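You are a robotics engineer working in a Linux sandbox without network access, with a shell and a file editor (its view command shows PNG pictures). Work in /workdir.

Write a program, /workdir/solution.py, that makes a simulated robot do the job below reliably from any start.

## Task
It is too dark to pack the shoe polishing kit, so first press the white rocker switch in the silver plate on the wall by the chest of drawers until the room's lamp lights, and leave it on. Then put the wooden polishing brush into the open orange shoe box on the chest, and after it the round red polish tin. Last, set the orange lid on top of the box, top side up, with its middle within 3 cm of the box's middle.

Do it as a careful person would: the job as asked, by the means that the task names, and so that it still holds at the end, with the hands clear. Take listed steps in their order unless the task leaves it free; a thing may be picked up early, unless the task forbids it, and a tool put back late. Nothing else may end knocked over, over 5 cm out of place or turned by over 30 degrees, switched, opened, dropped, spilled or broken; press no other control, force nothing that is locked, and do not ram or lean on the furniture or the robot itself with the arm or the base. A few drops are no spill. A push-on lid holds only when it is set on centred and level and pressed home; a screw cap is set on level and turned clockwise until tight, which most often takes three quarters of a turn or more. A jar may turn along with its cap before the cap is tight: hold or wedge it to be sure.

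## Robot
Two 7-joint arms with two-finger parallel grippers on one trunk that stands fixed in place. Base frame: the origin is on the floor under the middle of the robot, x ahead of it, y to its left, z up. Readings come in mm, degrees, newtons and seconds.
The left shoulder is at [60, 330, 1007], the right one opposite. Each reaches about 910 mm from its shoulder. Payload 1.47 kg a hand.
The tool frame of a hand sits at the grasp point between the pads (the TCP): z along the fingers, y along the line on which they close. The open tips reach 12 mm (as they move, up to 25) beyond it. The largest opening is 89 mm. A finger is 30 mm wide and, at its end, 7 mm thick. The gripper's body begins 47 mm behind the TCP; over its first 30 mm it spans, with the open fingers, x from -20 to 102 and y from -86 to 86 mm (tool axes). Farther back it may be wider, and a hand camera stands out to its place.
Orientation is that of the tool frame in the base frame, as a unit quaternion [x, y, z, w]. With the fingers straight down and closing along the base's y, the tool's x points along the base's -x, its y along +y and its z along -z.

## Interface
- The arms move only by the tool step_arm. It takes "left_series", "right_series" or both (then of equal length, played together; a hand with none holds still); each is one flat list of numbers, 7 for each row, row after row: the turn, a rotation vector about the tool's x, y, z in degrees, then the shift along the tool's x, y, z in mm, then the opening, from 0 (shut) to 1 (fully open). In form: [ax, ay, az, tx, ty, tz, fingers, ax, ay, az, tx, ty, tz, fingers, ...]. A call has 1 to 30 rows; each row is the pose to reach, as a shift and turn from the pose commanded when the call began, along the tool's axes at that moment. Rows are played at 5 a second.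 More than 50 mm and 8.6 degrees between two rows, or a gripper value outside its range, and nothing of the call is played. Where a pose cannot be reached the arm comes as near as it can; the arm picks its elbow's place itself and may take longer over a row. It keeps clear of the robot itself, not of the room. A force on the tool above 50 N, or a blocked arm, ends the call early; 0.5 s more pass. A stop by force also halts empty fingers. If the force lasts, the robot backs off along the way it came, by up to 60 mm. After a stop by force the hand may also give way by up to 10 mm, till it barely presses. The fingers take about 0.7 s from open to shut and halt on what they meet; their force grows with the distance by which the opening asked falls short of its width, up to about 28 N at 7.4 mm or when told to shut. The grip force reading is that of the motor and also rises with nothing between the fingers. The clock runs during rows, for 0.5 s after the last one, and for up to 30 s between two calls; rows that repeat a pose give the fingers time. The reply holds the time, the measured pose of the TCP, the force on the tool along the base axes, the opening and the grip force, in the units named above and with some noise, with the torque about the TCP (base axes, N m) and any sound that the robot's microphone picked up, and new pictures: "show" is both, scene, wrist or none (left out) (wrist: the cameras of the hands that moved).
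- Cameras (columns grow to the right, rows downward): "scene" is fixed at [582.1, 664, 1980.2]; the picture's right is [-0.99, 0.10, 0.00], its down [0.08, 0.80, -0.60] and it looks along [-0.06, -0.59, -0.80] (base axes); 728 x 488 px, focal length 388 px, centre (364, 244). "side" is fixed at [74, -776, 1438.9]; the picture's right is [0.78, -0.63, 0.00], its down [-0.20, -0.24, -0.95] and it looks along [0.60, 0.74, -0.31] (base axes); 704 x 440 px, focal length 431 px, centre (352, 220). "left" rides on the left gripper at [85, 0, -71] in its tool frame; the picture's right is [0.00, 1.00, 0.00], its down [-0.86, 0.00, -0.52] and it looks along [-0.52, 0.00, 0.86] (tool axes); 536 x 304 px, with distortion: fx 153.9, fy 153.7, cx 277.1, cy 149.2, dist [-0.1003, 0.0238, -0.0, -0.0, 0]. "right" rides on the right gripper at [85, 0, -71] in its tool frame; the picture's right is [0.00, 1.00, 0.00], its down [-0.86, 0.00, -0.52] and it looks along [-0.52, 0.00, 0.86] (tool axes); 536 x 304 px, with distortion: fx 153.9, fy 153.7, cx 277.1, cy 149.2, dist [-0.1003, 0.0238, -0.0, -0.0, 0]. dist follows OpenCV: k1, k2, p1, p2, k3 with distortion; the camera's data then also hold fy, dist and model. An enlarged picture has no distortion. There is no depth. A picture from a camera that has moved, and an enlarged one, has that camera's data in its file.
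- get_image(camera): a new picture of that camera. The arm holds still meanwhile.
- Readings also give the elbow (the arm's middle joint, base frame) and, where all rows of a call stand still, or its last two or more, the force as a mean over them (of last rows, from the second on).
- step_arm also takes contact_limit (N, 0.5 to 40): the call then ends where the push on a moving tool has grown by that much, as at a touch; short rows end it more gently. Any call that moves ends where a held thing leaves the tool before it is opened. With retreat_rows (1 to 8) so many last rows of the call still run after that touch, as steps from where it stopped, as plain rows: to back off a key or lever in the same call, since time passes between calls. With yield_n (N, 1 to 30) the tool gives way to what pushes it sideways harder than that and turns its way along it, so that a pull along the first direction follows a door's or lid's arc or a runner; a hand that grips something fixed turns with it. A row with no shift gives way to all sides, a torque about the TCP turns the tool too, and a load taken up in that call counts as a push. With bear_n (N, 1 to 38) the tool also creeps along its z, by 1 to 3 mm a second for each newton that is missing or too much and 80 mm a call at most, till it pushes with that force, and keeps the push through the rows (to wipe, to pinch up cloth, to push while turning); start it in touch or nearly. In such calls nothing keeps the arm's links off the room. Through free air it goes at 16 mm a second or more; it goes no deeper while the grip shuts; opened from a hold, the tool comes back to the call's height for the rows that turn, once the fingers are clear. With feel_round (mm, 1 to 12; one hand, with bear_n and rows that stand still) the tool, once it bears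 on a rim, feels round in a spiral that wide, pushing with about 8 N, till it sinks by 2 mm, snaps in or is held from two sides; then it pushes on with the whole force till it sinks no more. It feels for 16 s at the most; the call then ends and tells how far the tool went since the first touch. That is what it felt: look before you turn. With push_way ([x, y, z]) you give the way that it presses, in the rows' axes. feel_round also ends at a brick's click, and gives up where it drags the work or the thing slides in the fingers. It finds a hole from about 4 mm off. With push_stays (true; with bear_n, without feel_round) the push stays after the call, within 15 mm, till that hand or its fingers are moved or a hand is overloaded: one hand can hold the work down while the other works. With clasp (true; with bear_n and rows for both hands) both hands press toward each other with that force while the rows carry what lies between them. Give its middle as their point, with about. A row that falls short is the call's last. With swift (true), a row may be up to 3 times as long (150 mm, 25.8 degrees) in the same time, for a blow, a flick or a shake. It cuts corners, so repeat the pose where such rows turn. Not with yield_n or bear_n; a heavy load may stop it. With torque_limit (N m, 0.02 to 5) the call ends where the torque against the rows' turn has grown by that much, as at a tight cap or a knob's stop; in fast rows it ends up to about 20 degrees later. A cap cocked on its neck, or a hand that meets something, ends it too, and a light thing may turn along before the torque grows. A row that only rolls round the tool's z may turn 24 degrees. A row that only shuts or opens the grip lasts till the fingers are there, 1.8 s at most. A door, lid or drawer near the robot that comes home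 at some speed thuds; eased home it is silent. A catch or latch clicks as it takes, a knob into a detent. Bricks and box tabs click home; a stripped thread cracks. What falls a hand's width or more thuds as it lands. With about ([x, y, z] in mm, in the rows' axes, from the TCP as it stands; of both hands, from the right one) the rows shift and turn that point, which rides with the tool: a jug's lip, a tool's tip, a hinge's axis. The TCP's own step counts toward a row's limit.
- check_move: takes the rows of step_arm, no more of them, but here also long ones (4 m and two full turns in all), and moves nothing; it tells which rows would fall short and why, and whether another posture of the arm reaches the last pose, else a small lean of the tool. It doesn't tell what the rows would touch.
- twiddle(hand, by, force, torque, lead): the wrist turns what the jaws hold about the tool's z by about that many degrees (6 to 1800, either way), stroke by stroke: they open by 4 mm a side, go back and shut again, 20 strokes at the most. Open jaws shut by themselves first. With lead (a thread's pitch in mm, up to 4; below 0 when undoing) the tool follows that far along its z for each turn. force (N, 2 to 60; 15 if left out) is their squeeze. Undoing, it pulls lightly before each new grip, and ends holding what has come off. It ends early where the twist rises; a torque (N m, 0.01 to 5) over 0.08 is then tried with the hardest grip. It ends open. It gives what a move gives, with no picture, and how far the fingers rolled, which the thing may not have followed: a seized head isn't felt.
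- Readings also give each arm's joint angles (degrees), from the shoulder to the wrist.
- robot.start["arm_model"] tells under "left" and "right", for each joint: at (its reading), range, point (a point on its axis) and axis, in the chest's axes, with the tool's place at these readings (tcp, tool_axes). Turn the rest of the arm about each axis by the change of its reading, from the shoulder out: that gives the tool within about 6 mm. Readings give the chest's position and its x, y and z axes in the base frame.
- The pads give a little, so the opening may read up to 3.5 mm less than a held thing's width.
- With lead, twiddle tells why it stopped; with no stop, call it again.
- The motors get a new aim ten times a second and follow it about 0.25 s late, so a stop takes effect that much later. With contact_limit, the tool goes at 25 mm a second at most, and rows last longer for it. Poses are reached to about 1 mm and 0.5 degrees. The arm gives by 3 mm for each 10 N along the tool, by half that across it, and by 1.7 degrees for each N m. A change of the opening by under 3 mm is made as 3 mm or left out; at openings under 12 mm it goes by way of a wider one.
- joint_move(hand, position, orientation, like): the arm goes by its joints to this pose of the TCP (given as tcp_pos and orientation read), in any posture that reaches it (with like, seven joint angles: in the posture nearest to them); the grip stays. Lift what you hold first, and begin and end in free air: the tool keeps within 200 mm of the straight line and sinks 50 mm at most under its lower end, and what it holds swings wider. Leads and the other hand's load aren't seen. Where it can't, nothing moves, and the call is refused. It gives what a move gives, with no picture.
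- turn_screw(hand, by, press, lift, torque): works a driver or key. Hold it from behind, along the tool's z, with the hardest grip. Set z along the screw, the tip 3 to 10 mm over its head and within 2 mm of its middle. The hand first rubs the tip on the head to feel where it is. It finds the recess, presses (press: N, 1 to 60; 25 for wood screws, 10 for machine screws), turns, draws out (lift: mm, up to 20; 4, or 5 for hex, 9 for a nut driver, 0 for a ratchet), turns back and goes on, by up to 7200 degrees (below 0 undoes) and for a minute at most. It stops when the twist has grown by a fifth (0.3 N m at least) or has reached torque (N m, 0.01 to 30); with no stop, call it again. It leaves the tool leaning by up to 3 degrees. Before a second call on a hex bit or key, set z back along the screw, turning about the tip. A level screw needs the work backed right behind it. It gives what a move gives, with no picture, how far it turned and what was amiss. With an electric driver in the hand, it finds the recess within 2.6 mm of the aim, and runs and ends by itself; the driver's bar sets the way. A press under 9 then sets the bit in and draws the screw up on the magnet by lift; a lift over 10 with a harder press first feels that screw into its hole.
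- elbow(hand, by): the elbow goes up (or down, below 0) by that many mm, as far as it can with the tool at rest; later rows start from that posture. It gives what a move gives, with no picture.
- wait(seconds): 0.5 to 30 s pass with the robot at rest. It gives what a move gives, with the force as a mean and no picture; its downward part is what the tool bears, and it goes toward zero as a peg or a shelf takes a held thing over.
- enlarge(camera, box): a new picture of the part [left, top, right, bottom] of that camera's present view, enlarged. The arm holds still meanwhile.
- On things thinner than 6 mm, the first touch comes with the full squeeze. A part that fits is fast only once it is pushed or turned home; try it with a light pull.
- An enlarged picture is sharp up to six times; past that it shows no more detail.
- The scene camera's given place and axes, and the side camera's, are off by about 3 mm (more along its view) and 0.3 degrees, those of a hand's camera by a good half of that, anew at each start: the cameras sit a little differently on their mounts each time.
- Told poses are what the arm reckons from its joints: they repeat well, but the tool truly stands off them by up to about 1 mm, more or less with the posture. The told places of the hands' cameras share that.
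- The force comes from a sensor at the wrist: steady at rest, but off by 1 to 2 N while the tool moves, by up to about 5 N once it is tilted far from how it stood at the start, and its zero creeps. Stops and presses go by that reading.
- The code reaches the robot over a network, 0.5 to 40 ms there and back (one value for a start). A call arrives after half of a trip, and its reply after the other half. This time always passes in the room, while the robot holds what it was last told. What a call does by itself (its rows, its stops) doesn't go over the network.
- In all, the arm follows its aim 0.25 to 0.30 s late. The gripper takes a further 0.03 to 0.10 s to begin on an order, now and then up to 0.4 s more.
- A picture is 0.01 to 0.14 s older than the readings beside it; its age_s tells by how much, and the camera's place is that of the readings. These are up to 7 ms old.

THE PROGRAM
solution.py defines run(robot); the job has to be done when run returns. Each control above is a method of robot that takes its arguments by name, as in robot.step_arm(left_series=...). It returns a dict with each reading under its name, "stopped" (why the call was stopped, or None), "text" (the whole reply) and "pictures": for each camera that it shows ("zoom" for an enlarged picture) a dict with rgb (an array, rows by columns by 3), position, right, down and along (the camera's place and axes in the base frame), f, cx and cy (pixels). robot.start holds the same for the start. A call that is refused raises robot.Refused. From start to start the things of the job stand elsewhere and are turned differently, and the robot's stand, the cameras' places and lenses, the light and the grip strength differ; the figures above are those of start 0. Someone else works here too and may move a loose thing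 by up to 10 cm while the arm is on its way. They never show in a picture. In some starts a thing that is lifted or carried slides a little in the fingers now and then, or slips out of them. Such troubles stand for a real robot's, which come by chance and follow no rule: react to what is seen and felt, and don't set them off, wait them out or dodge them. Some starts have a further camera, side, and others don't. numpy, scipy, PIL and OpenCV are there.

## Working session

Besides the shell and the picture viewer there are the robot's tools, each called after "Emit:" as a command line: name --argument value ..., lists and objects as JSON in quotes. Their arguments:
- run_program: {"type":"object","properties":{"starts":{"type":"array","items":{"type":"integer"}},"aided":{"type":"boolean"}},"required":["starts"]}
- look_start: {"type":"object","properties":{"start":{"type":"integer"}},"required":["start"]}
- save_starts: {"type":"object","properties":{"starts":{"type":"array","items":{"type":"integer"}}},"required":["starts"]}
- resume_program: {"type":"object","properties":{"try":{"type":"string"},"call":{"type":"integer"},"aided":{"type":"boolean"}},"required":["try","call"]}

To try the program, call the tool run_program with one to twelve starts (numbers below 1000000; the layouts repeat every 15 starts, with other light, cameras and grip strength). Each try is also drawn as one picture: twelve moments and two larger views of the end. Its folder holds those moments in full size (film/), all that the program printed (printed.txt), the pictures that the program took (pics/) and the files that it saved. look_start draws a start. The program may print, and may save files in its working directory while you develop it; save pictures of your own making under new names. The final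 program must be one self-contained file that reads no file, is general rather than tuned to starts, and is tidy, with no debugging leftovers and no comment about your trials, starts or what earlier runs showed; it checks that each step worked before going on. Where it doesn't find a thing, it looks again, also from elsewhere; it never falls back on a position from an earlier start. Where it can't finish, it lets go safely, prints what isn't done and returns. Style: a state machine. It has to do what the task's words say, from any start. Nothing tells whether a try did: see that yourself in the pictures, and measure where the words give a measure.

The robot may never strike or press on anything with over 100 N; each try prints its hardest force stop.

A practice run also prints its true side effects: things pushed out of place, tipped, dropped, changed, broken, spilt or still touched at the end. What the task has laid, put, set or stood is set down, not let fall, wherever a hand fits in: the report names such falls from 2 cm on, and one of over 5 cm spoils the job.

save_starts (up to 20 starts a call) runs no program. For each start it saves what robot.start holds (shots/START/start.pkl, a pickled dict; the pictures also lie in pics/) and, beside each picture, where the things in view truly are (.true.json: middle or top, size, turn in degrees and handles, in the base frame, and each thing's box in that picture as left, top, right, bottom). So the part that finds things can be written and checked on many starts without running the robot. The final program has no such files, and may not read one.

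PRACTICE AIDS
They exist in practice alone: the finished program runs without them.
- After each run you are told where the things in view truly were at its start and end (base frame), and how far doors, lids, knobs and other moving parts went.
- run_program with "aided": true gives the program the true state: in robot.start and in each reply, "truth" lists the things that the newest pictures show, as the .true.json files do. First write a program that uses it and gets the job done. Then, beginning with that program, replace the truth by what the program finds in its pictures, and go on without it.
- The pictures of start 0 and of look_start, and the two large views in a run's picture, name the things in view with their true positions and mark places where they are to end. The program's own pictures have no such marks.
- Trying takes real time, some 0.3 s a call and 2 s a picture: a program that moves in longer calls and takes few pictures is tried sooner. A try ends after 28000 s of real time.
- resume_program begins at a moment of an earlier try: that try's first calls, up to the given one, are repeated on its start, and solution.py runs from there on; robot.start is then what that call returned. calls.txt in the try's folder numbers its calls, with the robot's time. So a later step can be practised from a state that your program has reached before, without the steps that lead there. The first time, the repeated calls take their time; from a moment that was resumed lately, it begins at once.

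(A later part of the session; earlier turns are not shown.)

```bash
cd /workdir && cat src/d_vision.py src/e_plan.py
```

```text
# ---------------------------------------------------------------- vision

class Picture:
    """A calibrated picture, read at points of the room. `blinds` are the robot's parts in its view."""

    def __init__(self, data, blinds=(), neutral=None):
        self.eye = np.array(data["position"], float)
        self.axes = np.column_stack([data["right"], data["down"], data["along"]])
        self.focal = np.array([data["f"], data.get("fy", data["f"])])
        self.centre = np.array([data["cx"], data["cy"]]) - 0.5
        self.distortion = data.get("dist", (0.0, 0.0))
        self.rgb = cv2.GaussianBlur(np.asarray(data["rgb"], np.float32), (0, 0), 0.8) + 6
        self.extent = np.array(self.rgb.shape[1::-1])
        self.blinds = list(blinds)
        self.neutral = self._gripper_colour() if neutral is None else neutral

    def _gripper_colour(self):
        """The grey body of the gripper at the foot of a hand camera's picture: the standard for all colours."""
        column = int(self.centre[0])
        return np.median(self.rgb[-20:, column - 60:column + 60], axis=(0, 1))

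    def pixels(self, points):
        """Where points fall in the picture, and whether they fall within it."""
        local = (points - self.eye) @ self.axes
        plane = local[..., :2] / np.maximum(local[..., 2:], 1e-3)
        square = np.minimum((plane ** 2).sum(-1, keepdims=True), 9)
        pixels = self.centre + self.focal * plane * (
            1 + self.distortion[0] * square + self.distortion[1] * square ** 2)
        return pixels, ((pixels >= 1) & (pixels <= self.extent - 2)).all(-1)

    def read(self, points, blinds=()):
        """The colours at a grid of points, and which of the points are in view."""
        pixels, seen = self.pixels(points)
        for block in self.blinds + list(blinds):
            seen[seen] = ~block.hides(self.eye, points[seen])
        pixels = np.clip(pixels, 0, self.extent).astype(np.float32)
        return cv2.remap(self.rgb, pixels, None, cv2.INTER_LINEAR, borderMode=cv2.BORDER_REPLICATE), seen

    def likeness(self, kind, colours):
        """How well colours suit a kind of thing, from 0 to 1."""
        logs = np.log(colours / self.neutral)
        chroma = -np.diff(logs)
        return kind.colour(chroma[..., 0], chroma[..., 1], logs[..., 0])


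def level_grid(low, high, z, step):
    x, y = np.meshgrid(np.arange(low[0], high[0], step), np.arange(low[1], high[1], step), indexing="ij")
    return np.dstack([x, y, np.full_like(x, z)])


def correlate(image, kernel):
    return cv2.filter2D(image.astype(np.float32), -1, kernel.astype(np.float32), borderType=cv2.BORDER_CONSTANT)


def search(picture, kind, top, area, blinds):
    """The best match within `area` of a patch of the thing's colour and shape, and its score up to 1."""
    step = max(3.0, min(kind.size[:2]) / 35)
    band = 12 + 2 * step
    reach = step * np.ceil((np.hypot(*kind.size[:2]) / 2 + band) / step)
    half = np.abs(area.pose.axes[:2, :2]) @ area.size[:2] / 2 + reach
    grid = level_grid(area.at[:2] - half, area.at[:2] + half, top, step)
    colours, seen = picture.read(grid, blinds)
    evidence = (2 * picture.likeness(kind, colours) - 1) * seen
    allowed = area.distance_from_above(grid) < 0
    offsets = level_grid((-reach, -reach), (reach + step / 2, reach + step / 2), top, step)
    best_score, best = -1.0, None
    for yaw in [0] if 2 * kind.radius == kind.size[0] else range(-90, 90, 5):
        distance = kind.block(0, 0, top, yaw).distance_from_above(offsets) + kind.rim
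        inside, around = distance < 0, (distance > 0) & (distance < band)
        margin = inside & (distance > -band)
        kernel = (inside / inside.sum() + margin / margin.sum() - 2 * around / around.sum()) / 4
        score = np.where(allowed, correlate(evidence, kernel), -1)
        peak = np.unravel_index(score.argmax(), score.shape)
        if score[peak] > best_score:
            best_score, best = float(score[peak]), kind.block(*grid[peak], yaw)
    return best, best_score


def edge_points(picture, kind, block, span, blinds):
    """The thing's edges up to `span` from its outline, their depth under its top, and the number tried."""
    points, normals = block.outline(max(3.0, block.size[1] / 25))
    drop = kind.skirt * (((picture.eye - points) * normals).sum(-1) > 0)
    points = points - kind.rim / 2 * normals - drop[:, None] * UP
    distance = np.linalg.norm(block.at + UP * block.size[2] / 2 - picture.eye)
    step = max(0.3, 0.5 * distance / picture.focal[0])
    offsets = np.arange(-span - 5 * step, span + 5 * step, step)
    colours, seen = picture.read(points[:, None] + offsets[:, None] * normals[:, None], blinds)

    likeness = gaussian_filter1d(picture.likeness(kind, colours), 1.5, axis=1)
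    fall = np.pad(likeness[:, :-8] - likeness[:, 8:], ((0, 0), (4, 4)))
    if kind.rim:
        sharpness = -gaussian_filter1d(colours[..., 0] - colours[..., 1], 1.5, axis=1, order=2)
    else:
        sharpness = np.linalg.norm(gaussian_filter1d(colours, 1.0, axis=1, order=1), axis=-1)
    peak = (sharpness * ramp(fall, 0.1, 0.5) * (1 - 0.3 * np.abs(offsets) / span)).argmax(1)
    rows = np.arange(len(points))
    near = np.abs(np.arange(len(offsets)) - peak[:, None]) <= 3
    weight = np.maximum(sharpness - 0.6 * sharpness[rows, peak][:, None], 0) * near + 1e-9
    found = points + normals * ((weight * offsets).sum(1) / weight.sum(1))[:, None]
    tried = seen.all(1)
    good = tried & (fall[rows, peak] > 0.2)
    return found[good], drop[good], int(tried.sum())


def refine(pictures, kind, block, blinds, free_height=False, spans=(16, 8, 5)):
    """Fit a thing's outline to its edges. Gives the block and the share of the visible outline that agrees."""
    agreement = 0.0
    for span in spans:
        edges = [edge_points(picture, kind, block, span, blinds) for picture in pictures]
        points, drop = (np.concatenate([edge[part] for edge in edges]) for part in (0, 1))
        if len(points) < 12:
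            return block, 0.0
        eyes = np.concatenate([np.tile(picture.eye, (len(edge[0]), 1)) for picture, edge in zip(pictures, edges)])
        rays = (points - eyes) / (points - eyes)[:, 2:]
        start = np.array([*block.at[:2], block.top, block.pose.yaw])
        stiffness = np.array([0.02, 0.02, 0.02 if free_height else 100, 0.02])

        def misfit(change):
            values = start + change
            hits = eyes + rays * (values[2] - drop - eyes[:, 2])[:, None]
            return np.r_[kind.block(*values).distance_from_above(hits) + kind.rim / 2, stiffness * change]

        fit = least_squares(misfit, np.zeros(4), loss="cauchy", f_scale=span / 5)
        block = kind.block(*(start + fit.x))
        agreement = (np.abs(fit.fun[:-4]) < (7 if kind.tumbled else 3)).sum() / sum(edge[2] for edge in edges)
    return block, float(agreement)


def rocker_scores(picture, grid, step):
    """For each point of a grid on the wall, the contrast of a plate and a rocker on a plain ground there."""
    colours, seen = picture.read(grid)
    brightness = cv2.GaussianBlur(np.log(colours.mean(-1)), (0, 0), 1.0)
    hidden = cv2.dilate((~seen).astype(np.float32), np.ones((5, 5), np.uint8))
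    logs, busy = [], 0.02 * hidden
    for axis in (0, 1):
        along = 1 if axis == 0 else -1
        slope = np.abs(cv2.blur(np.gradient(brightness, axis=axis), (5, 1)[::along])) * (1 - hidden)
        busy = busy + slope
        for size in (PLATE_SIZE, ROCKER_SIZE):
            lines = np.log(cv2.blur(slope, (int(0.4 * size[1 - axis] / step) * 2 + 1, 1)[::along]) + 1e-4)
            logs += [np.roll(lines, side * round(size[axis] / 2 / step), axis) for side in (1, -1)]
    inner, outer = (int(half / step) * 2 + 1 for half in (54, 70))
    around = cv2.blur(busy, (outer, outer)) * outer ** 2 - cv2.blur(busy, (inner, inner)) * inner ** 2
    return np.exp(np.mean(logs, axis=0)) - around / (outer ** 2 - inner ** 2)


def find_rocker(pictures, windows):
    """The rocker's middle and its score. Each window is the wall's x with the least and the greatest (y, z)."""
    best_score, best = -np.inf, None
    for x, low, high in windows:
        step = float(np.clip(min((x - picture.eye[0]) / picture.focal[0] for picture in pictures), 0.7, 3.0))
        grid = np.roll(level_grid(low, high, x, step), 1, axis=-1)
        score = np.mean([rocker_scores(picture, grid, step) for picture in pictures], axis=0)
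        peak = np.unravel_index(score.argmax(), score.shape)
        if score[peak] > best_score:
            best_score, best = float(score[peak]), grid[peak]
    return best, best_score


def windows_along(eye, point, shifts):
    """Small windows for `find_rocker` along a line of sight."""
    middles = [point + (point - eye) * shift / (point - eye)[0] for shift in shifts]
    return [(middle[0], middle[1:] - 95, middle[1:] + 95) for middle in middles]


# ---------------------------------------------------------------- planning

def shoulder(hand):
    return np.array([60.0, 330.0 * SIDE[hand], 1007.0])


def arm_azimuth(hand, pose):
    return azimuth(pose.place([0, 0, -247]) - shoulder(hand))


def twist(hand, pose):
    """About how far the last joint is turned from its middle."""
    return wrap(attitude_angles(pose.axes)[0] - arm_azimuth(hand, pose))


def ease(hand, pose):
    """How well a pose suits an arm: 0 at best, and minus infinity out of its reach."""
    wrist = pose.place([0, 0, -247]) - shoulder(hand)
    across = np.linalg.norm(np.cross(wrist, pose.axes[:, 2]))
    stretch = np.hypot(wrist @ pose.axes[:, 2], across - 76)
    turn = abs(twist(hand, pose))
    if not 215 < stretch < 636 or turn > 155:
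        return -np.inf
    return -0.1 * (max(0, stretch - 600) + max(0, 260 - stretch) + max(0, turn - 110)) - 0.01 * turn


def worth(free):
    """The merit of a clearance: the first millimetres count most."""
    return free * (2 - free / AMPLE_ROOM)


@dataclass(frozen=True)
class Plan:
    """A pose for one hand, the pose from which it is approached, the opening, and how far it then draws a thing."""
    hand: str
    pose: Pose
    approach: Pose
    width: float
    merit: float
    pull: float = 0.0


def best_first(plans):
    return sorted((plan for plan in plans if np.isfinite(plan.merit)), key=lambda plan: -plan.merit)


def over_rim(room, pose, bottom):
    """The pose raised until what has its foot at `bottom` passes over the box."""
    return pose.shifted((room.things[BOX].top + 25 - bottom) * UP)


def grasps(room, kind, hand, pitch):
    """Ways to take the brush or the tin across its width, with the tool pitched about its closing line."""
    thing = room.things[kind]
    obstacles = room.obstacles(without=[kind], from_inside=room.in_box(thing))
    pad = np.array([0, 0, fingertip(thing.size[1]) - 8])
    if kind is TIN:
        gap, choices = 4, product(range(0, 360, 15), (0, 7, -7), [0], [FULL_OPENING])
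    else:
        spins = (thing.pose.yaw, thing.pose.yaw + 180)
        gap, choices = 8, product(spins, range(-21, 22, 7), range(-30, 31, 15), (72, 62))
    plans = []
    for spin, roll, slide, opening in choices:
        axes = attitude(spin) @ turned([roll, 0, 0]) @ turned([0, pitch, 0])
        height = thing.bottom + gap + np.abs(axes[2]) @ [16, thing.size[1] / 2 + 7, 8]
        pose = Pose(thing.pose.place([slide, 0, 0]) - axes @ pad, axes).at_height(height - axes[2] @ pad)
        approach = over_rim(room, pose, thing.bottom)
        comfort = min(ease(hand, pose), ease(hand, approach))
        if np.isfinite(comfort):
            free = clearance(pose.place(gripper_points(opening)), obstacles)
            if free >= LEAST_ROOM:
                style = 0.2 * (opening - thing.size[1]) - 0.08 * abs(pitch) - 0.4 * abs(roll) - 0.12 * abs(slide)
                plans.append(Plan(hand, pose, approach, opening, worth(free) + comfort + style))
    return best_first(plans)


def berths(room, kind, hand, hold):
    """Ways to stand a thing on the box's floor; `hold` is the tool's pose in the thing's frame."""
    box = room.things[BOX]
    obstacles = room.obstacles(without=[kind], from_inside=True)
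    opening = min(kind.size[1] + 12, FULL_OPENING)
    thing = kind.block(0, 0, kind.size[2] / 2, 0)
    points = np.vstack([hold.place(gripper_points(opening)), thing.frame_points()])
    spots = level_grid((-108, -45), (111, 46), 0, 9).reshape(-1, 3)
    shifts = spots @ box.pose.axes.T
    leaves_room = 0.05 * np.abs(spots[:, 0]) if kind is BRUSH else 0
    plans = []
    for yaw in range(0, 360, 10):
        middle = Pose.level(*box.at[:2], box.bottom + CARD + kind.size[2] / 2, box.pose.yaw + yaw)
        if abs(twist(hand, middle @ hold)) > 165:
            continue
        free = clearances(middle.place(points), shifts, obstacles)
        merits = np.where(free >= LEAST_ROOM, free + leaves_room, -np.inf)
        for spot in np.argsort(-merits)[:min(12, np.isfinite(merits).sum())]:
            pose = (middle @ hold).shifted(shifts[spot])
            approach = over_rim(room, pose, box.bottom)
            plans.append(Plan(hand, pose, approach, opening,
                              merits[spot] + min(ease(hand, pose), ease(hand, approach))))
    return best_first(plans)


def packing_plans(room, kind, hand):
    """Grasps, ranked together with the best place in the box that each allows."""
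    plans = []
    for pitch in range(-40, 41, 10):
        for grasp in grasps(room, kind, hand, pitch)[:1]:
            for berth in berths(room, kind, hand, room.things[kind].pose.inverse() @ grasp.pose)[:1]:
                plans.append(replace(grasp, merit=grasp.merit + berth.merit))
    return best_first(plans)


def back_off(pose, lid):
    """The pose drawn straight back until the fingers are off the lid."""
    tips = np.array([[16, 0, 25], [-16, 0, 25]])
    for distance in range(30, 200, 10):
        away = pose.shifted(-distance * pose.axes[:, 2])
        if lid.distance_from_above(away.place(tips)).min() > 15:
            break
    return away


def pinches(room):
    """Ways to take the lid by a corner that has free air under it, with one finger above and one below.

    At a corner the lower finger bears on two sides of the lid's skirt, which keeps the lid from swinging down.
    """
    lid = room.things[LID]
    obstacles = room.obstacles()
    points = gripper_points(PINCH_OPENING)
    plans = []
    for corner, slant, depth in product(lid.corners, range(-45, 46, 15), (14, 10, 6)):
        inward = lid.pose.yaw + azimuth(np.sign(-lid.pose.local(corner)))
        axes = attitude(inward + slant + 90, 0, -90)
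        pose = Pose(corner + depth * heading(inward) - 10 * axes[:, 2], axes).at_height(lid.at[2] + 2)
        approach = back_off(pose, lid)
        comfort = min(ease("left", pose), ease("left", approach))
        if np.isfinite(comfort):
            free = min(clearance(pose.place(points), obstacles), clearance(approach.place(points), obstacles))
            if free >= LEAST_ROOM + 2:
                merit = min(free, 11) + comfort + 0.5 * depth - 0.03 * abs(slant)
                plans.append(Plan("left", pose, approach, PINCH_OPENING, merit))
    return best_first(plans)


def rakes(room, kind, hand):
    """Ways to draw a thing to where it can be taken: one pad's edge bears on it, the other finger hangs beside it."""
    thing, chest = room.things[kind], room.things[CHEST]
    obstacles = room.obstacles(without=[kind])
    opening = 2 * kind.size[2] - 16
    plans = []
    for side, pull in product(range(0, 360, 30 if kind is TIN else 90), (35, 60)):
        out = heading(thing.pose.yaw + side)
        drawn = thing.shifted(pull * out)
        if chest.distance_from_above(drawn.at) > -35 or clearance(drawn.frame_points(), obstacles) < 0:
            continue
        later = replace(room, things={**room.things, kind: drawn})
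        ways = len(pinches(later) if kind is LID else grasps(later, kind, hand, 0))
        for spin, inset in product((90, -90), opening * np.array([0.75, 0.65, 0.55, 0.45])):
            spot = thing.at + (thing.size[side // 90 % 2] / 2 - inset) * out
            tip = Pose(spot, turned(azimuth(out) * UP) @ turned(28 * LEFT)).at_height(thing.top)
            pose = tip @ Pose(np.array([opening / 2, 0, fingertip(opening)]), attitude(spin))
            stops = [pose, over_rim(room, pose, thing.bottom), pose.shifted(pull * out)]
            free = min(clearance(stop.place(gripper_points(opening)), obstacles) for stop in stops)
            if ways and free >= LEAST_ROOM and chest.distance_from_above(spot + pull * out) < 12:
                merit = np.log(ways) + min(ease(hand, stop) for stop in stops) + 0.3 * (free + inset) - 0.05 * pull
                plans.append(Plan(hand, pose, stops[1], opening, merit, pull))
    return best_first(plans)


def askew_places(room):
    """Places for the lid askew on the box's rim, the best for two hands to take it over coming first."""
    box = room.things[BOX]
    places = []
    for skew, nearer in product(range(25, 156, 5), range(0, 61, 15)):
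        lid = LID.block(box.at[0] - nearer, box.at[1], box.top + LID.size[2], box.pose.yaw + skew)
        if room.wall - lid.at[0] > LID_SWEEP:
            places.append((lid, clasp(box, lid)[1] - 0.1 * abs(wrap(skew, 180)) - 0.04 * nearer))
    return sorted((place for place in places if np.isfinite(place[1])), key=lambda place: -place[1])


def rests(room, hold, places):
    """Ways to lay the pinched lid at the places, with the hand coming from the left."""
    obstacles = room.obstacles(without=[LID])
    points = gripper_points(PINCH_OPENING)
    plans = []
    for (lid, merit), flip in product(places, (0, 180)):
        pose = lid.pose @ Pose.level(0, 0, 0, flip) @ hold
        if pose.axes[1, 2] < 0 and len(plans) < 8:
            away = back_off(pose, lid)
            free = min(clearance(pose.place(points), obstacles), clearance(away.place(points), obstacles))
            if free >= LEAST_ROOM + 4:
                comfort = min(ease("left", pose), ease("left", away))
                plans.append(Plan("left", pose, pose.shifted(38 * UP), PINCH_OPENING, free + comfort + merit))
    return best_first(plans)


def lid_plans(room):
    """Pinches, ranked together with the best rest on the box that each allows."""
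    places = askew_places(room)
    plans, tried = [], set()
    for pinch in pinches(room):
        hold = room.things[LID].pose.inverse() @ pinch.pose
        manner = round(hold.yaw)
        if manner not in tried:
            tried.add(manner)
            plans += [replace(pinch, merit=pinch.merit + rest.merit) for rest in rests(room, hold, places)[:1]]
    return best_first(plans)


def clasp(box, lid):
    """The poses of both hands against the lid's long sides, and how well they suit the turn onto the box."""
    skew = wrap(lid.pose.yaw - box.pose.yaw, 180)
    askew = Pose.level(*lid.at, wrap(box.pose.yaw, 180) + skew)
    square = Pose.level(*box.at[:2], lid.at[2], wrap(box.pose.yaw, 180))
    options = []
    for spin in (90, -90):
        holds = {hand: Pose(SIDE[hand] * (LID.size[1] / 2 + 16) * LEFT, attitude(spin)) for hand in HANDS}
        comfort = min(ease(hand, (frame @ holds[hand]).shifted(rise * UP))
                      for hand in HANDS for frame, rise in ((askew, 25), (square, 25), (square, -31)))
        options.append(({hand: askew @ holds[hand] for hand in HANDS}, comfort))
    return max(options, key=lambda option: option[1])


def seating(box, start, sweep):
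    """The lid's frames from `start` to square over the box, and from there down over its rim.

    The lid fits too closely to be set straight down. So one corner dips in `sweep` outside the box's corner, and
    is drawn back as far inside, which lines the box up with the lid. The sign of `sweep` picks the corner.
    """
    square = Pose.level(*box.at[:2], box.top + LID.size[2] / 2 + 10, wrap(box.pose.yaw, 180))
    raised, skew = start.at_height(square.at[2]), wrap(square.yaw - start.yaw)
    over = [start.shifted(share * (raised.at - start.at)) for share in (0.4, 0.8, 1)]
    over += [Pose(raised.at, turned(share * skew * UP) @ start.axes) for share in np.linspace(0.1, 1, 10)]
    over += [Pose(raised.at + share * (square.at - raised.at), square.axes) for share in np.linspace(1 / 8, 1, 8)]

    side = np.sign(sweep)
    corner = Pose(np.array([side * box.size[0] / 2, side * box.size[1] / 2, -LID.size[2] / 2]))
    #        row  outward  roll  pitch  sink
    stages = [(0, 0.0, 0.0, 0.0, 0),
              (2, 1.0, 3.0, 2.0, 4),
              (5, 1.0, 3.0, 2.0, 16),
              (6, 1.0, 3.0, 2.0, 16),
              (12, -0.75, 3.0, 2.0, 16),
              (13, -0.75, 3.0, 2.0, 16),
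              (18, -0.88, 3.0, 0.0, 17),
              (23, -1.0, 0.0, 0.0, 18),
              (25, -1.0, 0.0, 0.0, 24),
              (26, -1.0, 0.0, 0.0, 24)]
    rows, *courses = np.transpose(stages)
    down = []
    for row in range(1, int(rows[-1]) + 1):
        outward, roll, pitch, sink = (np.interp(row, rows, course) for course in courses)
        dip = Pose(np.array([outward * sweep, outward * sweep, -sink]), turned([-side * roll, side * pitch, 0]))
        down.append(square @ corner @ dip @ corner.inverse())
    return over + [square], down
```

```bash
cd /workdir && cat src/f_arms.py
```

```text
# ---------------------------------------------------------------- the arms

def rows_to(start, poses, width):
    """The flat list of rows that takes a tool from `start` through the poses."""
    rows, last = [], np.zeros(3)
    for pose in poses:
        step = start.inverse() @ pose
        turn = Rotation.from_matrix(step.axes).as_rotvec(degrees=True)
        if np.linalg.norm(turn - last) > 180:
            turn = turn - 360 * unit(turn)
        rows += [*turn, *step.at, min(width / FULL_OPENING, 1)]
        last = turn
    return [float(value) for value in rows]


@dataclass(frozen=True)
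class Load:
    """A thing in the fingers, with its block in the tool frame."""
    kind: Kind
    block: Block


class Arms:
    """Moves the hands clear of the room, and takes pictures with them."""

    def __init__(self, robot, room):
        self.robot = robot
        self.room = room
        self.readings = robot.start
        self.order = {hand: FULL_OPENING for hand in HANDS}
        self.loads = {}
        self.neutral = {}

    def call(self, name, **arguments):
        reply = getattr(self.robot, name)(**arguments)
        if "left_tcp_pos" in reply:
            self.readings = reply
        return reply

    def pose(self, hand):
        return Pose(np.array(self.readings[hand + "_tcp_pos"], float),
                    Rotation.from_quat(self.readings[hand + "_orientation"]).as_matrix())

    def width(self, hand):
        return float(self.readings[hand + "_grip_width"])

    def force(self, hand):
        return np.array(self.readings[hand + "_force"], float)

    def blocks(self, hand):
        return [block.moved(self.pose(hand)) for block in gripper_blocks(self.width(hand))]

    def hold(self, hand, kind):
        """Note that the hand holds the thing as both now stand."""
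        self.loads[hand] = Load(kind, self.room.things[kind].moved(self.pose(hand).inverse()))

    def holds(self, kind):
        return any(load.kind is kind for load in self.loads.values())

    def release(self, hand, width):
        load = self.loads.pop(hand)
        self.room.things[load.kind] = load.block.moved(self.pose(hand))
        self.grip(hand, width)

    def route(self, hand, goals, step=40.0, turn=7.5):
        """Poses at even steps from the present one through the goals, never winding the wrist past its ends."""
        here = self.pose(hand)
        angles = attitude_angles(here.axes)
        wound = arm_azimuth(hand, here) + SIDE[hand] * self.readings[hand + "_joint angles"][6]
        angles[0] = wound + wrap(angles[0] - wound)
        poses = []
        for goal in goals:
            change = attitude_angles(goal.axes) - angles
            change[0] = wrap(change[0])
            if abs(change[0]) > 25:
                change[0] = arm_azimuth(hand, goal) + twist(hand, goal) - angles[0]
            count = int(max(np.linalg.norm(goal.at - here.at) / step,
                            (abs(change[0]) + np.linalg.norm(change[1:])) / turn)) + 1
            poses += [Pose(here.at + share * (goal.at - here.at), attitude(*(angles + share * change)))
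                      for share in np.arange(1, count + 1) / count]
            here, angles = goal, angles + change
        return poses

    def reaches(self, hand, goals):
        poses = self.route(hand, goals, 100, 20)
        poses = poses[::-1][::len(poses) // 30 + 1][::-1]
        reply = self.call("check_move", **{hand + "_series": rows_to(self.pose(hand), poses, self.order[hand])})
        return "fall short" not in reply["text"]

    def play(self, paths, **options):
        """Run the hands through their poses; tell what stopped them, if anything did."""
        series = {hand + "_series": rows_to(self.pose(hand), poses, self.order[hand])
                  for hand, poses in paths.items()}
        stopped = self.call("step_arm", **series, **options)["stopped"]
        for hand, load in list(self.loads.items()):
            self.room.things[load.kind] = load.block.moved(self.pose(hand))
            if self.width(hand) < 0.5 * min(load.kind.size[1:]):
                del self.loads[hand]
                raise Setback(f"the {load.kind.name} slipped out of the fingers")
        return stopped

    def follow(self, hand, poses, **options):
        return any(self.play({hand: poses[first:first + 30]}, **options) for first in range(0, len(poses), 30))

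    def move(self, hand, goal, step=40.0, turn=7.5):
        """Go straight to a pose through free air."""
        for _ in range(2):
            if self.follow(hand, self.route(hand, [goal], step, turn)):
                raise Setback(f"the {hand} hand was stopped on its way")
            if self.pose(hand).is_near(goal, 3, 2):
                return
        raise Setback(f"the {hand} hand did not get to its place")

    def feel(self, hand, goal, limit, step=5.0):
        """Go slowly toward a pose until something is touched, and tell whether that happened."""
        return self.follow(hand, self.route(hand, [goal], step), contact_limit=limit)

    def settle(self, hand, goal, limit, step=5.0):
        """Feel on until the hand gets no farther, since a jolt can pass for a touch. Tell if it was held up."""
        for attempt in range(4):
            before = self.pose(hand)
            if not self.feel(hand, goal, limit, step):
                return False
            if attempt and self.pose(hand).is_near(before, 2.5, 5):
                break
        return True

    def grip(self, hand, width):
        if width != self.order[hand]:
            self.order[hand] = width
            self.play({hand: [self.pose(hand)] * 2})

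    def withdraw(self, hand):
        """Draw a hand gently out from among the things, to a height where it is free."""
        pose, level = self.pose(hand), self.room.table + 190
        if pose.at[2] < level:
            if pose.axes[2, 2] > -0.3 and hand not in self.loads:
                self.feel(hand, pose.shifted(-55 * pose.axes[:, 2]), 10)
            self.feel(hand, self.pose(hand).at_height(level), 10)
        elif self.room.wall - pose.at[0] < 130:
            self.feel(hand, pose.shifted(-100 * AHEAD), 10)

    def way(self, hand, goal):
        """The stops on the shortest of a few ways that is clear of the room and of the other hand."""
        start = self.pose(hand)
        if start.is_near(goal, 3, 2):
            return []
        points = gripper_points(round(self.width(hand)))
        if hand in self.loads:
            points = np.vstack([points, self.loads[hand].block.frame_points()])
        obstacles = self.room.obstacles(without=[self.loads[hand].kind] if hand in self.loads else [])
        other_hand = self.blocks(OTHER[hand])

        def free(pose):
            placed = pose.place(points)
            apart = min(block.distance(placed).min() for block in other_hand)
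            return min(clearance(placed, obstacles), apart - 20)

        needed = min(10.0, free(start) - 1, free(goal) - 1)
        level = max(start.at[2], goal.at[2])
        ways = [[goal]]
        for rise, back in ((0, 0), (60, 0), (0, 70), (60, 70), (120, 140)):
            x = min(start.at[0], goal.at[0]) - back if back else np.inf
            over = [pose.at_height(level + rise) for pose in (start, goal)]
            drawn = [pose.shifted(min(0, x - pose.at[0]) * AHEAD) for pose in over]
            stops = [start, over[0], *drawn, over[1], goal]
            ways.append([pose for before, pose in zip(stops, stops[1:]) if not pose.is_near(before, 1, 1)])
        for way in ways:
            if all(free(pose) >= needed for pose in self.route(hand, way, 20, 6)) and self.reaches(hand, way):
                return way
        raise NoWay(f"the {hand} hand has no clear way")

    def travel(self, hand, goal):
        for stop in self.way(hand, goal):
            self.move(hand, stop, *((30, 6) if hand in self.loads else (45, 8)))

    def stand(self, hand, goal):
        """Go to a pose high in free air, and have the elbow up there, since it drifts aside in straight moves."""
        if not self.pose(hand).is_near(goal, 15, 2):
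            try:
                self.travel(hand, goal)
            except NoWay:
                self.feel(hand, self.pose(hand).at_height(goal.at[2]), 10)
        like = [-SIDE[hand] * arm_azimuth(hand, goal), -25, 0, 110, 0, 75, SIDE[hand] * twist(hand, goal)]
        drift = np.abs(np.subtract(self.readings[hand + "_joint angles"], like))[[0, 2]].max()
        if drift > 22 or not self.pose(hand).is_near(goal, 15, 2):
            self.call("joint_move", hand=hand, position=goal.at.tolist(), like=like,
                      orientation=Rotation.from_matrix(goal.axes).as_quat().tolist())

    def clasped(self):
        """The frame of the lid between the two hands."""
        left, right = self.pose("left"), self.pose("right")
        across = left.at - right.at
        facing = sum(pose.axes[:, 0] * np.sign(pose.axes[:, 0] @ across) for pose in (left, right))
        return Pose.level(*(left.at + right.at) / 2, azimuth(facing) - 90)

    def carry(self, frames, **options):
        """Take the lid through the frames with both hands pressing on it, and tell whether it got to the last."""
        start = self.clasped()
        steps = [Pose(frame.at - start.at, frame.axes @ start.axes.T) for frame in frames]
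        paths = {hand: [Pose(self.pose(hand).at + step.at, step.axes @ self.pose(hand).axes) for step in steps]
                 for hand in HANDS}
        self.play(paths, clasp=True, bear_n=6, about=self.pose("right").local(start.at).tolist(), **options)
        return self.clasped().is_near(frames[-1], 8, 4)

    def picture(self, hand):
        own = self.blocks(hand)
        blinds = own[:1] + own[6:] + self.blocks(OTHER[hand])
        picture = Picture(self.call("get_image", camera=hand)["pictures"][hand], blinds, self.neutral.get(hand))
        self.neutral[hand] = picture.neutral
        return picture

    def close_up(self, hand, picture, points):
        """An enlargement of the part of the hand's picture that shows the points, where that gains anything."""
        pixels = np.clip(picture.pixels(points)[0], 0, picture.extent)
        low, high = np.maximum(pixels.min(0) - 8, 0), np.minimum(pixels.max(0) + 8, picture.extent)
        if ((high - low) / picture.extent).max() > 0.8:
            return picture
        reply = self.call("enlarge", camera=hand, box=[int(value) for value in (*low, *high)])
        return Picture(reply["pictures"]["zoom"], picture.blinds, picture.neutral)


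# ---------------------------------------------------------------- looking

def camera_at(eye):
    """The tool's pose that has its camera at `eye`, looking straight down."""
    axes = attitude(0, 31.1)
    return Pose(np.array(eye, float) - axes @ CAMERA_MOUNT.at, axes)


@dataclass(frozen=True)
class Place:
    """Where a thing may be: its looks there, the area for its middle, the height of its top, what may hide it."""
    looks: Kind
    area: Block
    top: float
    blinds: tuple = ()


class Lookout:
    """Finds the things with the hands' cameras and notes them in the room."""

    BESIDE_BOX, OVER_BOX, OVER_LID = -170, 0, 290

    def __init__(self, arms):
        self.arms = arms
        self.room = arms.room

    def post(self, aside, shift=(0, 0)):
        """Take a camera to its post, so far to the left of the box, and tell which hand has it."""
        room = self.room
        hand = "left" if aside > 0 else "right"
        y = aside + (room.things[BOX].at[1] if BOX in room.things else 50)
        self.arms.stand(hand, camera_at([room.wall - 320 + shift[0], y + shift[1], room.table + 440]))
        self.arms.grip(hand, FULL_OPENING)
        return hand

    def places(self, kind):
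        room = self.room
        rim = room.table + BOX.size[2]
        along_wall = Block.between((room.wall - 430, room.wall - 80), (-500, 700), (0, 1))
        box, lid = ([room.things[other]] if other in room.things else [] for other in (BOX, LID))
        if kind is BOX:
            return [Place(BOX, along_wall, rim)]
        if kind is LID:
            return [Place(LID, along_wall, room.table + LID.size[2], box)] + [
                Place(LID, along_wall, rim + rise) for rise in np.linspace(SEATED_RISE, LID.size[2], 3)]
        if kind is CHEST:
            return [Place(CHEST, along_wall, room.table, box + lid)]
        inside, walls, top = box[0].widened(-20), box_walls(box[0], CARD), room.table + kind.size[2]
        return ([Place(looks, room.things[CHEST], top, box + lid) for looks in LOOKS_ON_CHEST[kind]]
                + [Place(looks, inside, top + CARD, walls) for looks in LOOKS_IN_BOX[kind]]
                + [Place(kind, lid[0], lid[0].top + kind.size[2], box)])

    def sight(self, hand, kind, places):
        """The thing as seen from where the hand stands, or None."""
        picture = self.arms.picture(hand)
        picture.blinds += [self.room.things[load.kind] for load in self.arms.loads.values() if load.kind is not kind]
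        best, best_quality = None, 0.0
        for tumbled in (False, True):
            matches = [(*search(picture, place.looks, place.top, place.area, place.blinds), place)
                       for place in places if place.looks.tumbled == tumbled]
            for block, score, place in sorted(matches, key=lambda match: -match[1])[:2]:
                needed = max(place.looks.least_quality, best_quality)
                if score > max(0.3, needed):
                    outline = block.widened(12).corners if kind is CHEST else block.widened(12).frame_points()
                    close_up = self.arms.close_up(hand, picture, outline)
                    block, agreement = refine([close_up], place.looks, block, place.blinds, kind in (BOX, LID))
                    top = min((other.top for other in places), key=lambda height: abs(height - block.top))
                    if score * agreement > needed and abs(top - block.top) < 20:
                        best, best_quality = kind.block(*block.at[:2], top, block.pose.yaw), score * agreement
                if best_quality > SURE_QUALITY:
                    return best
        return best

    def find(self, kind, first_post):
        """Look for a thing from one post after another."""
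        posts = sorted((self.BESIDE_BOX, self.OVER_BOX, self.OVER_LID), key=lambda aside: abs(aside - first_post))
        for shift, aside in product(((0, 0), (-70, 60), (60, -60)), posts):
            block = self.sight(self.post(aside, shift), kind, self.places(kind))
            if block is not None:
                self.room.things[kind] = block
                return block
        raise Setback(f"the {kind.name} is not to be seen")

    def look_again(self, hand, kind, tolerance):
        """Tell whether a thing is still in its place, or None if it isn't seen. Two looks that agree are averaged."""
        before = self.room.things[kind]
        nearby = Block(Pose(before.at), np.full(3, 60.0 if self.arms.holds(kind) else 260.0))
        places = [replace(place, area=nearby) for place in self.places(kind) if abs(place.top - before.top) < 0.01]
        now = self.sight(hand, kind, places or [Place(kind, nearby, before.top)])
        if now is None:
            return None
        shift, turn = now.at - before.at, 0 if kind is TIN else wrap(now.pose.yaw - before.pose.yaw, 180)
        in_place = np.linalg.norm(shift) + abs(np.radians(turn)) * now.size[0] / 2 < tolerance
        share = 0.5 if in_place else 1.0
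        self.room.things[kind] = kind.block(*(before.at + share * shift)[:2], now.top, before.pose.yaw + share * turn)
        return in_place

    def has_moved(self, hand, kind, tolerance):
        """Look at a thing just before working on it, and tell whether it has left its place."""
        in_place = self.look_again(hand, kind, tolerance)
        if in_place is None:
            raise Setback(f"the {kind.name} is no longer to be seen where it was")
        return not in_place

    def covered_box_has_moved(self):
        """Look under the lid at the foot of the box, and tell whether it has left its place; None if it isn't seen."""
        room, arms = self.room, self.arms
        box = room.things[BOX]
        arms.stand("right", camera_at([max(box.at[0] - 260, 230), box.at[1] - 260, room.table + 330]))
        picture = arms.close_up("right", arms.picture("right"), box.widened(60).frame_points())

        def fit(shift):
            return refine([picture], BOX_FROM_OUTSIDE, box.shifted(shift), [room.things[LID].widened(3)],
                          spans=(30, 16, 8, 5))

        now, agreement = fit(np.zeros(3))
        if agreement < 0.7:
            shifts = level_grid((-100, -100), (101, 101), 0, 40).reshape(-1, 3)
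            now, agreement = max(map(fit, shifts), key=lambda fitted: fitted[1])
        if agreement < 0.7:
            return None
        if now.pose.is_near(box.pose, 12, 4):
            return False
        room.things[BOX] = now
        return True
```

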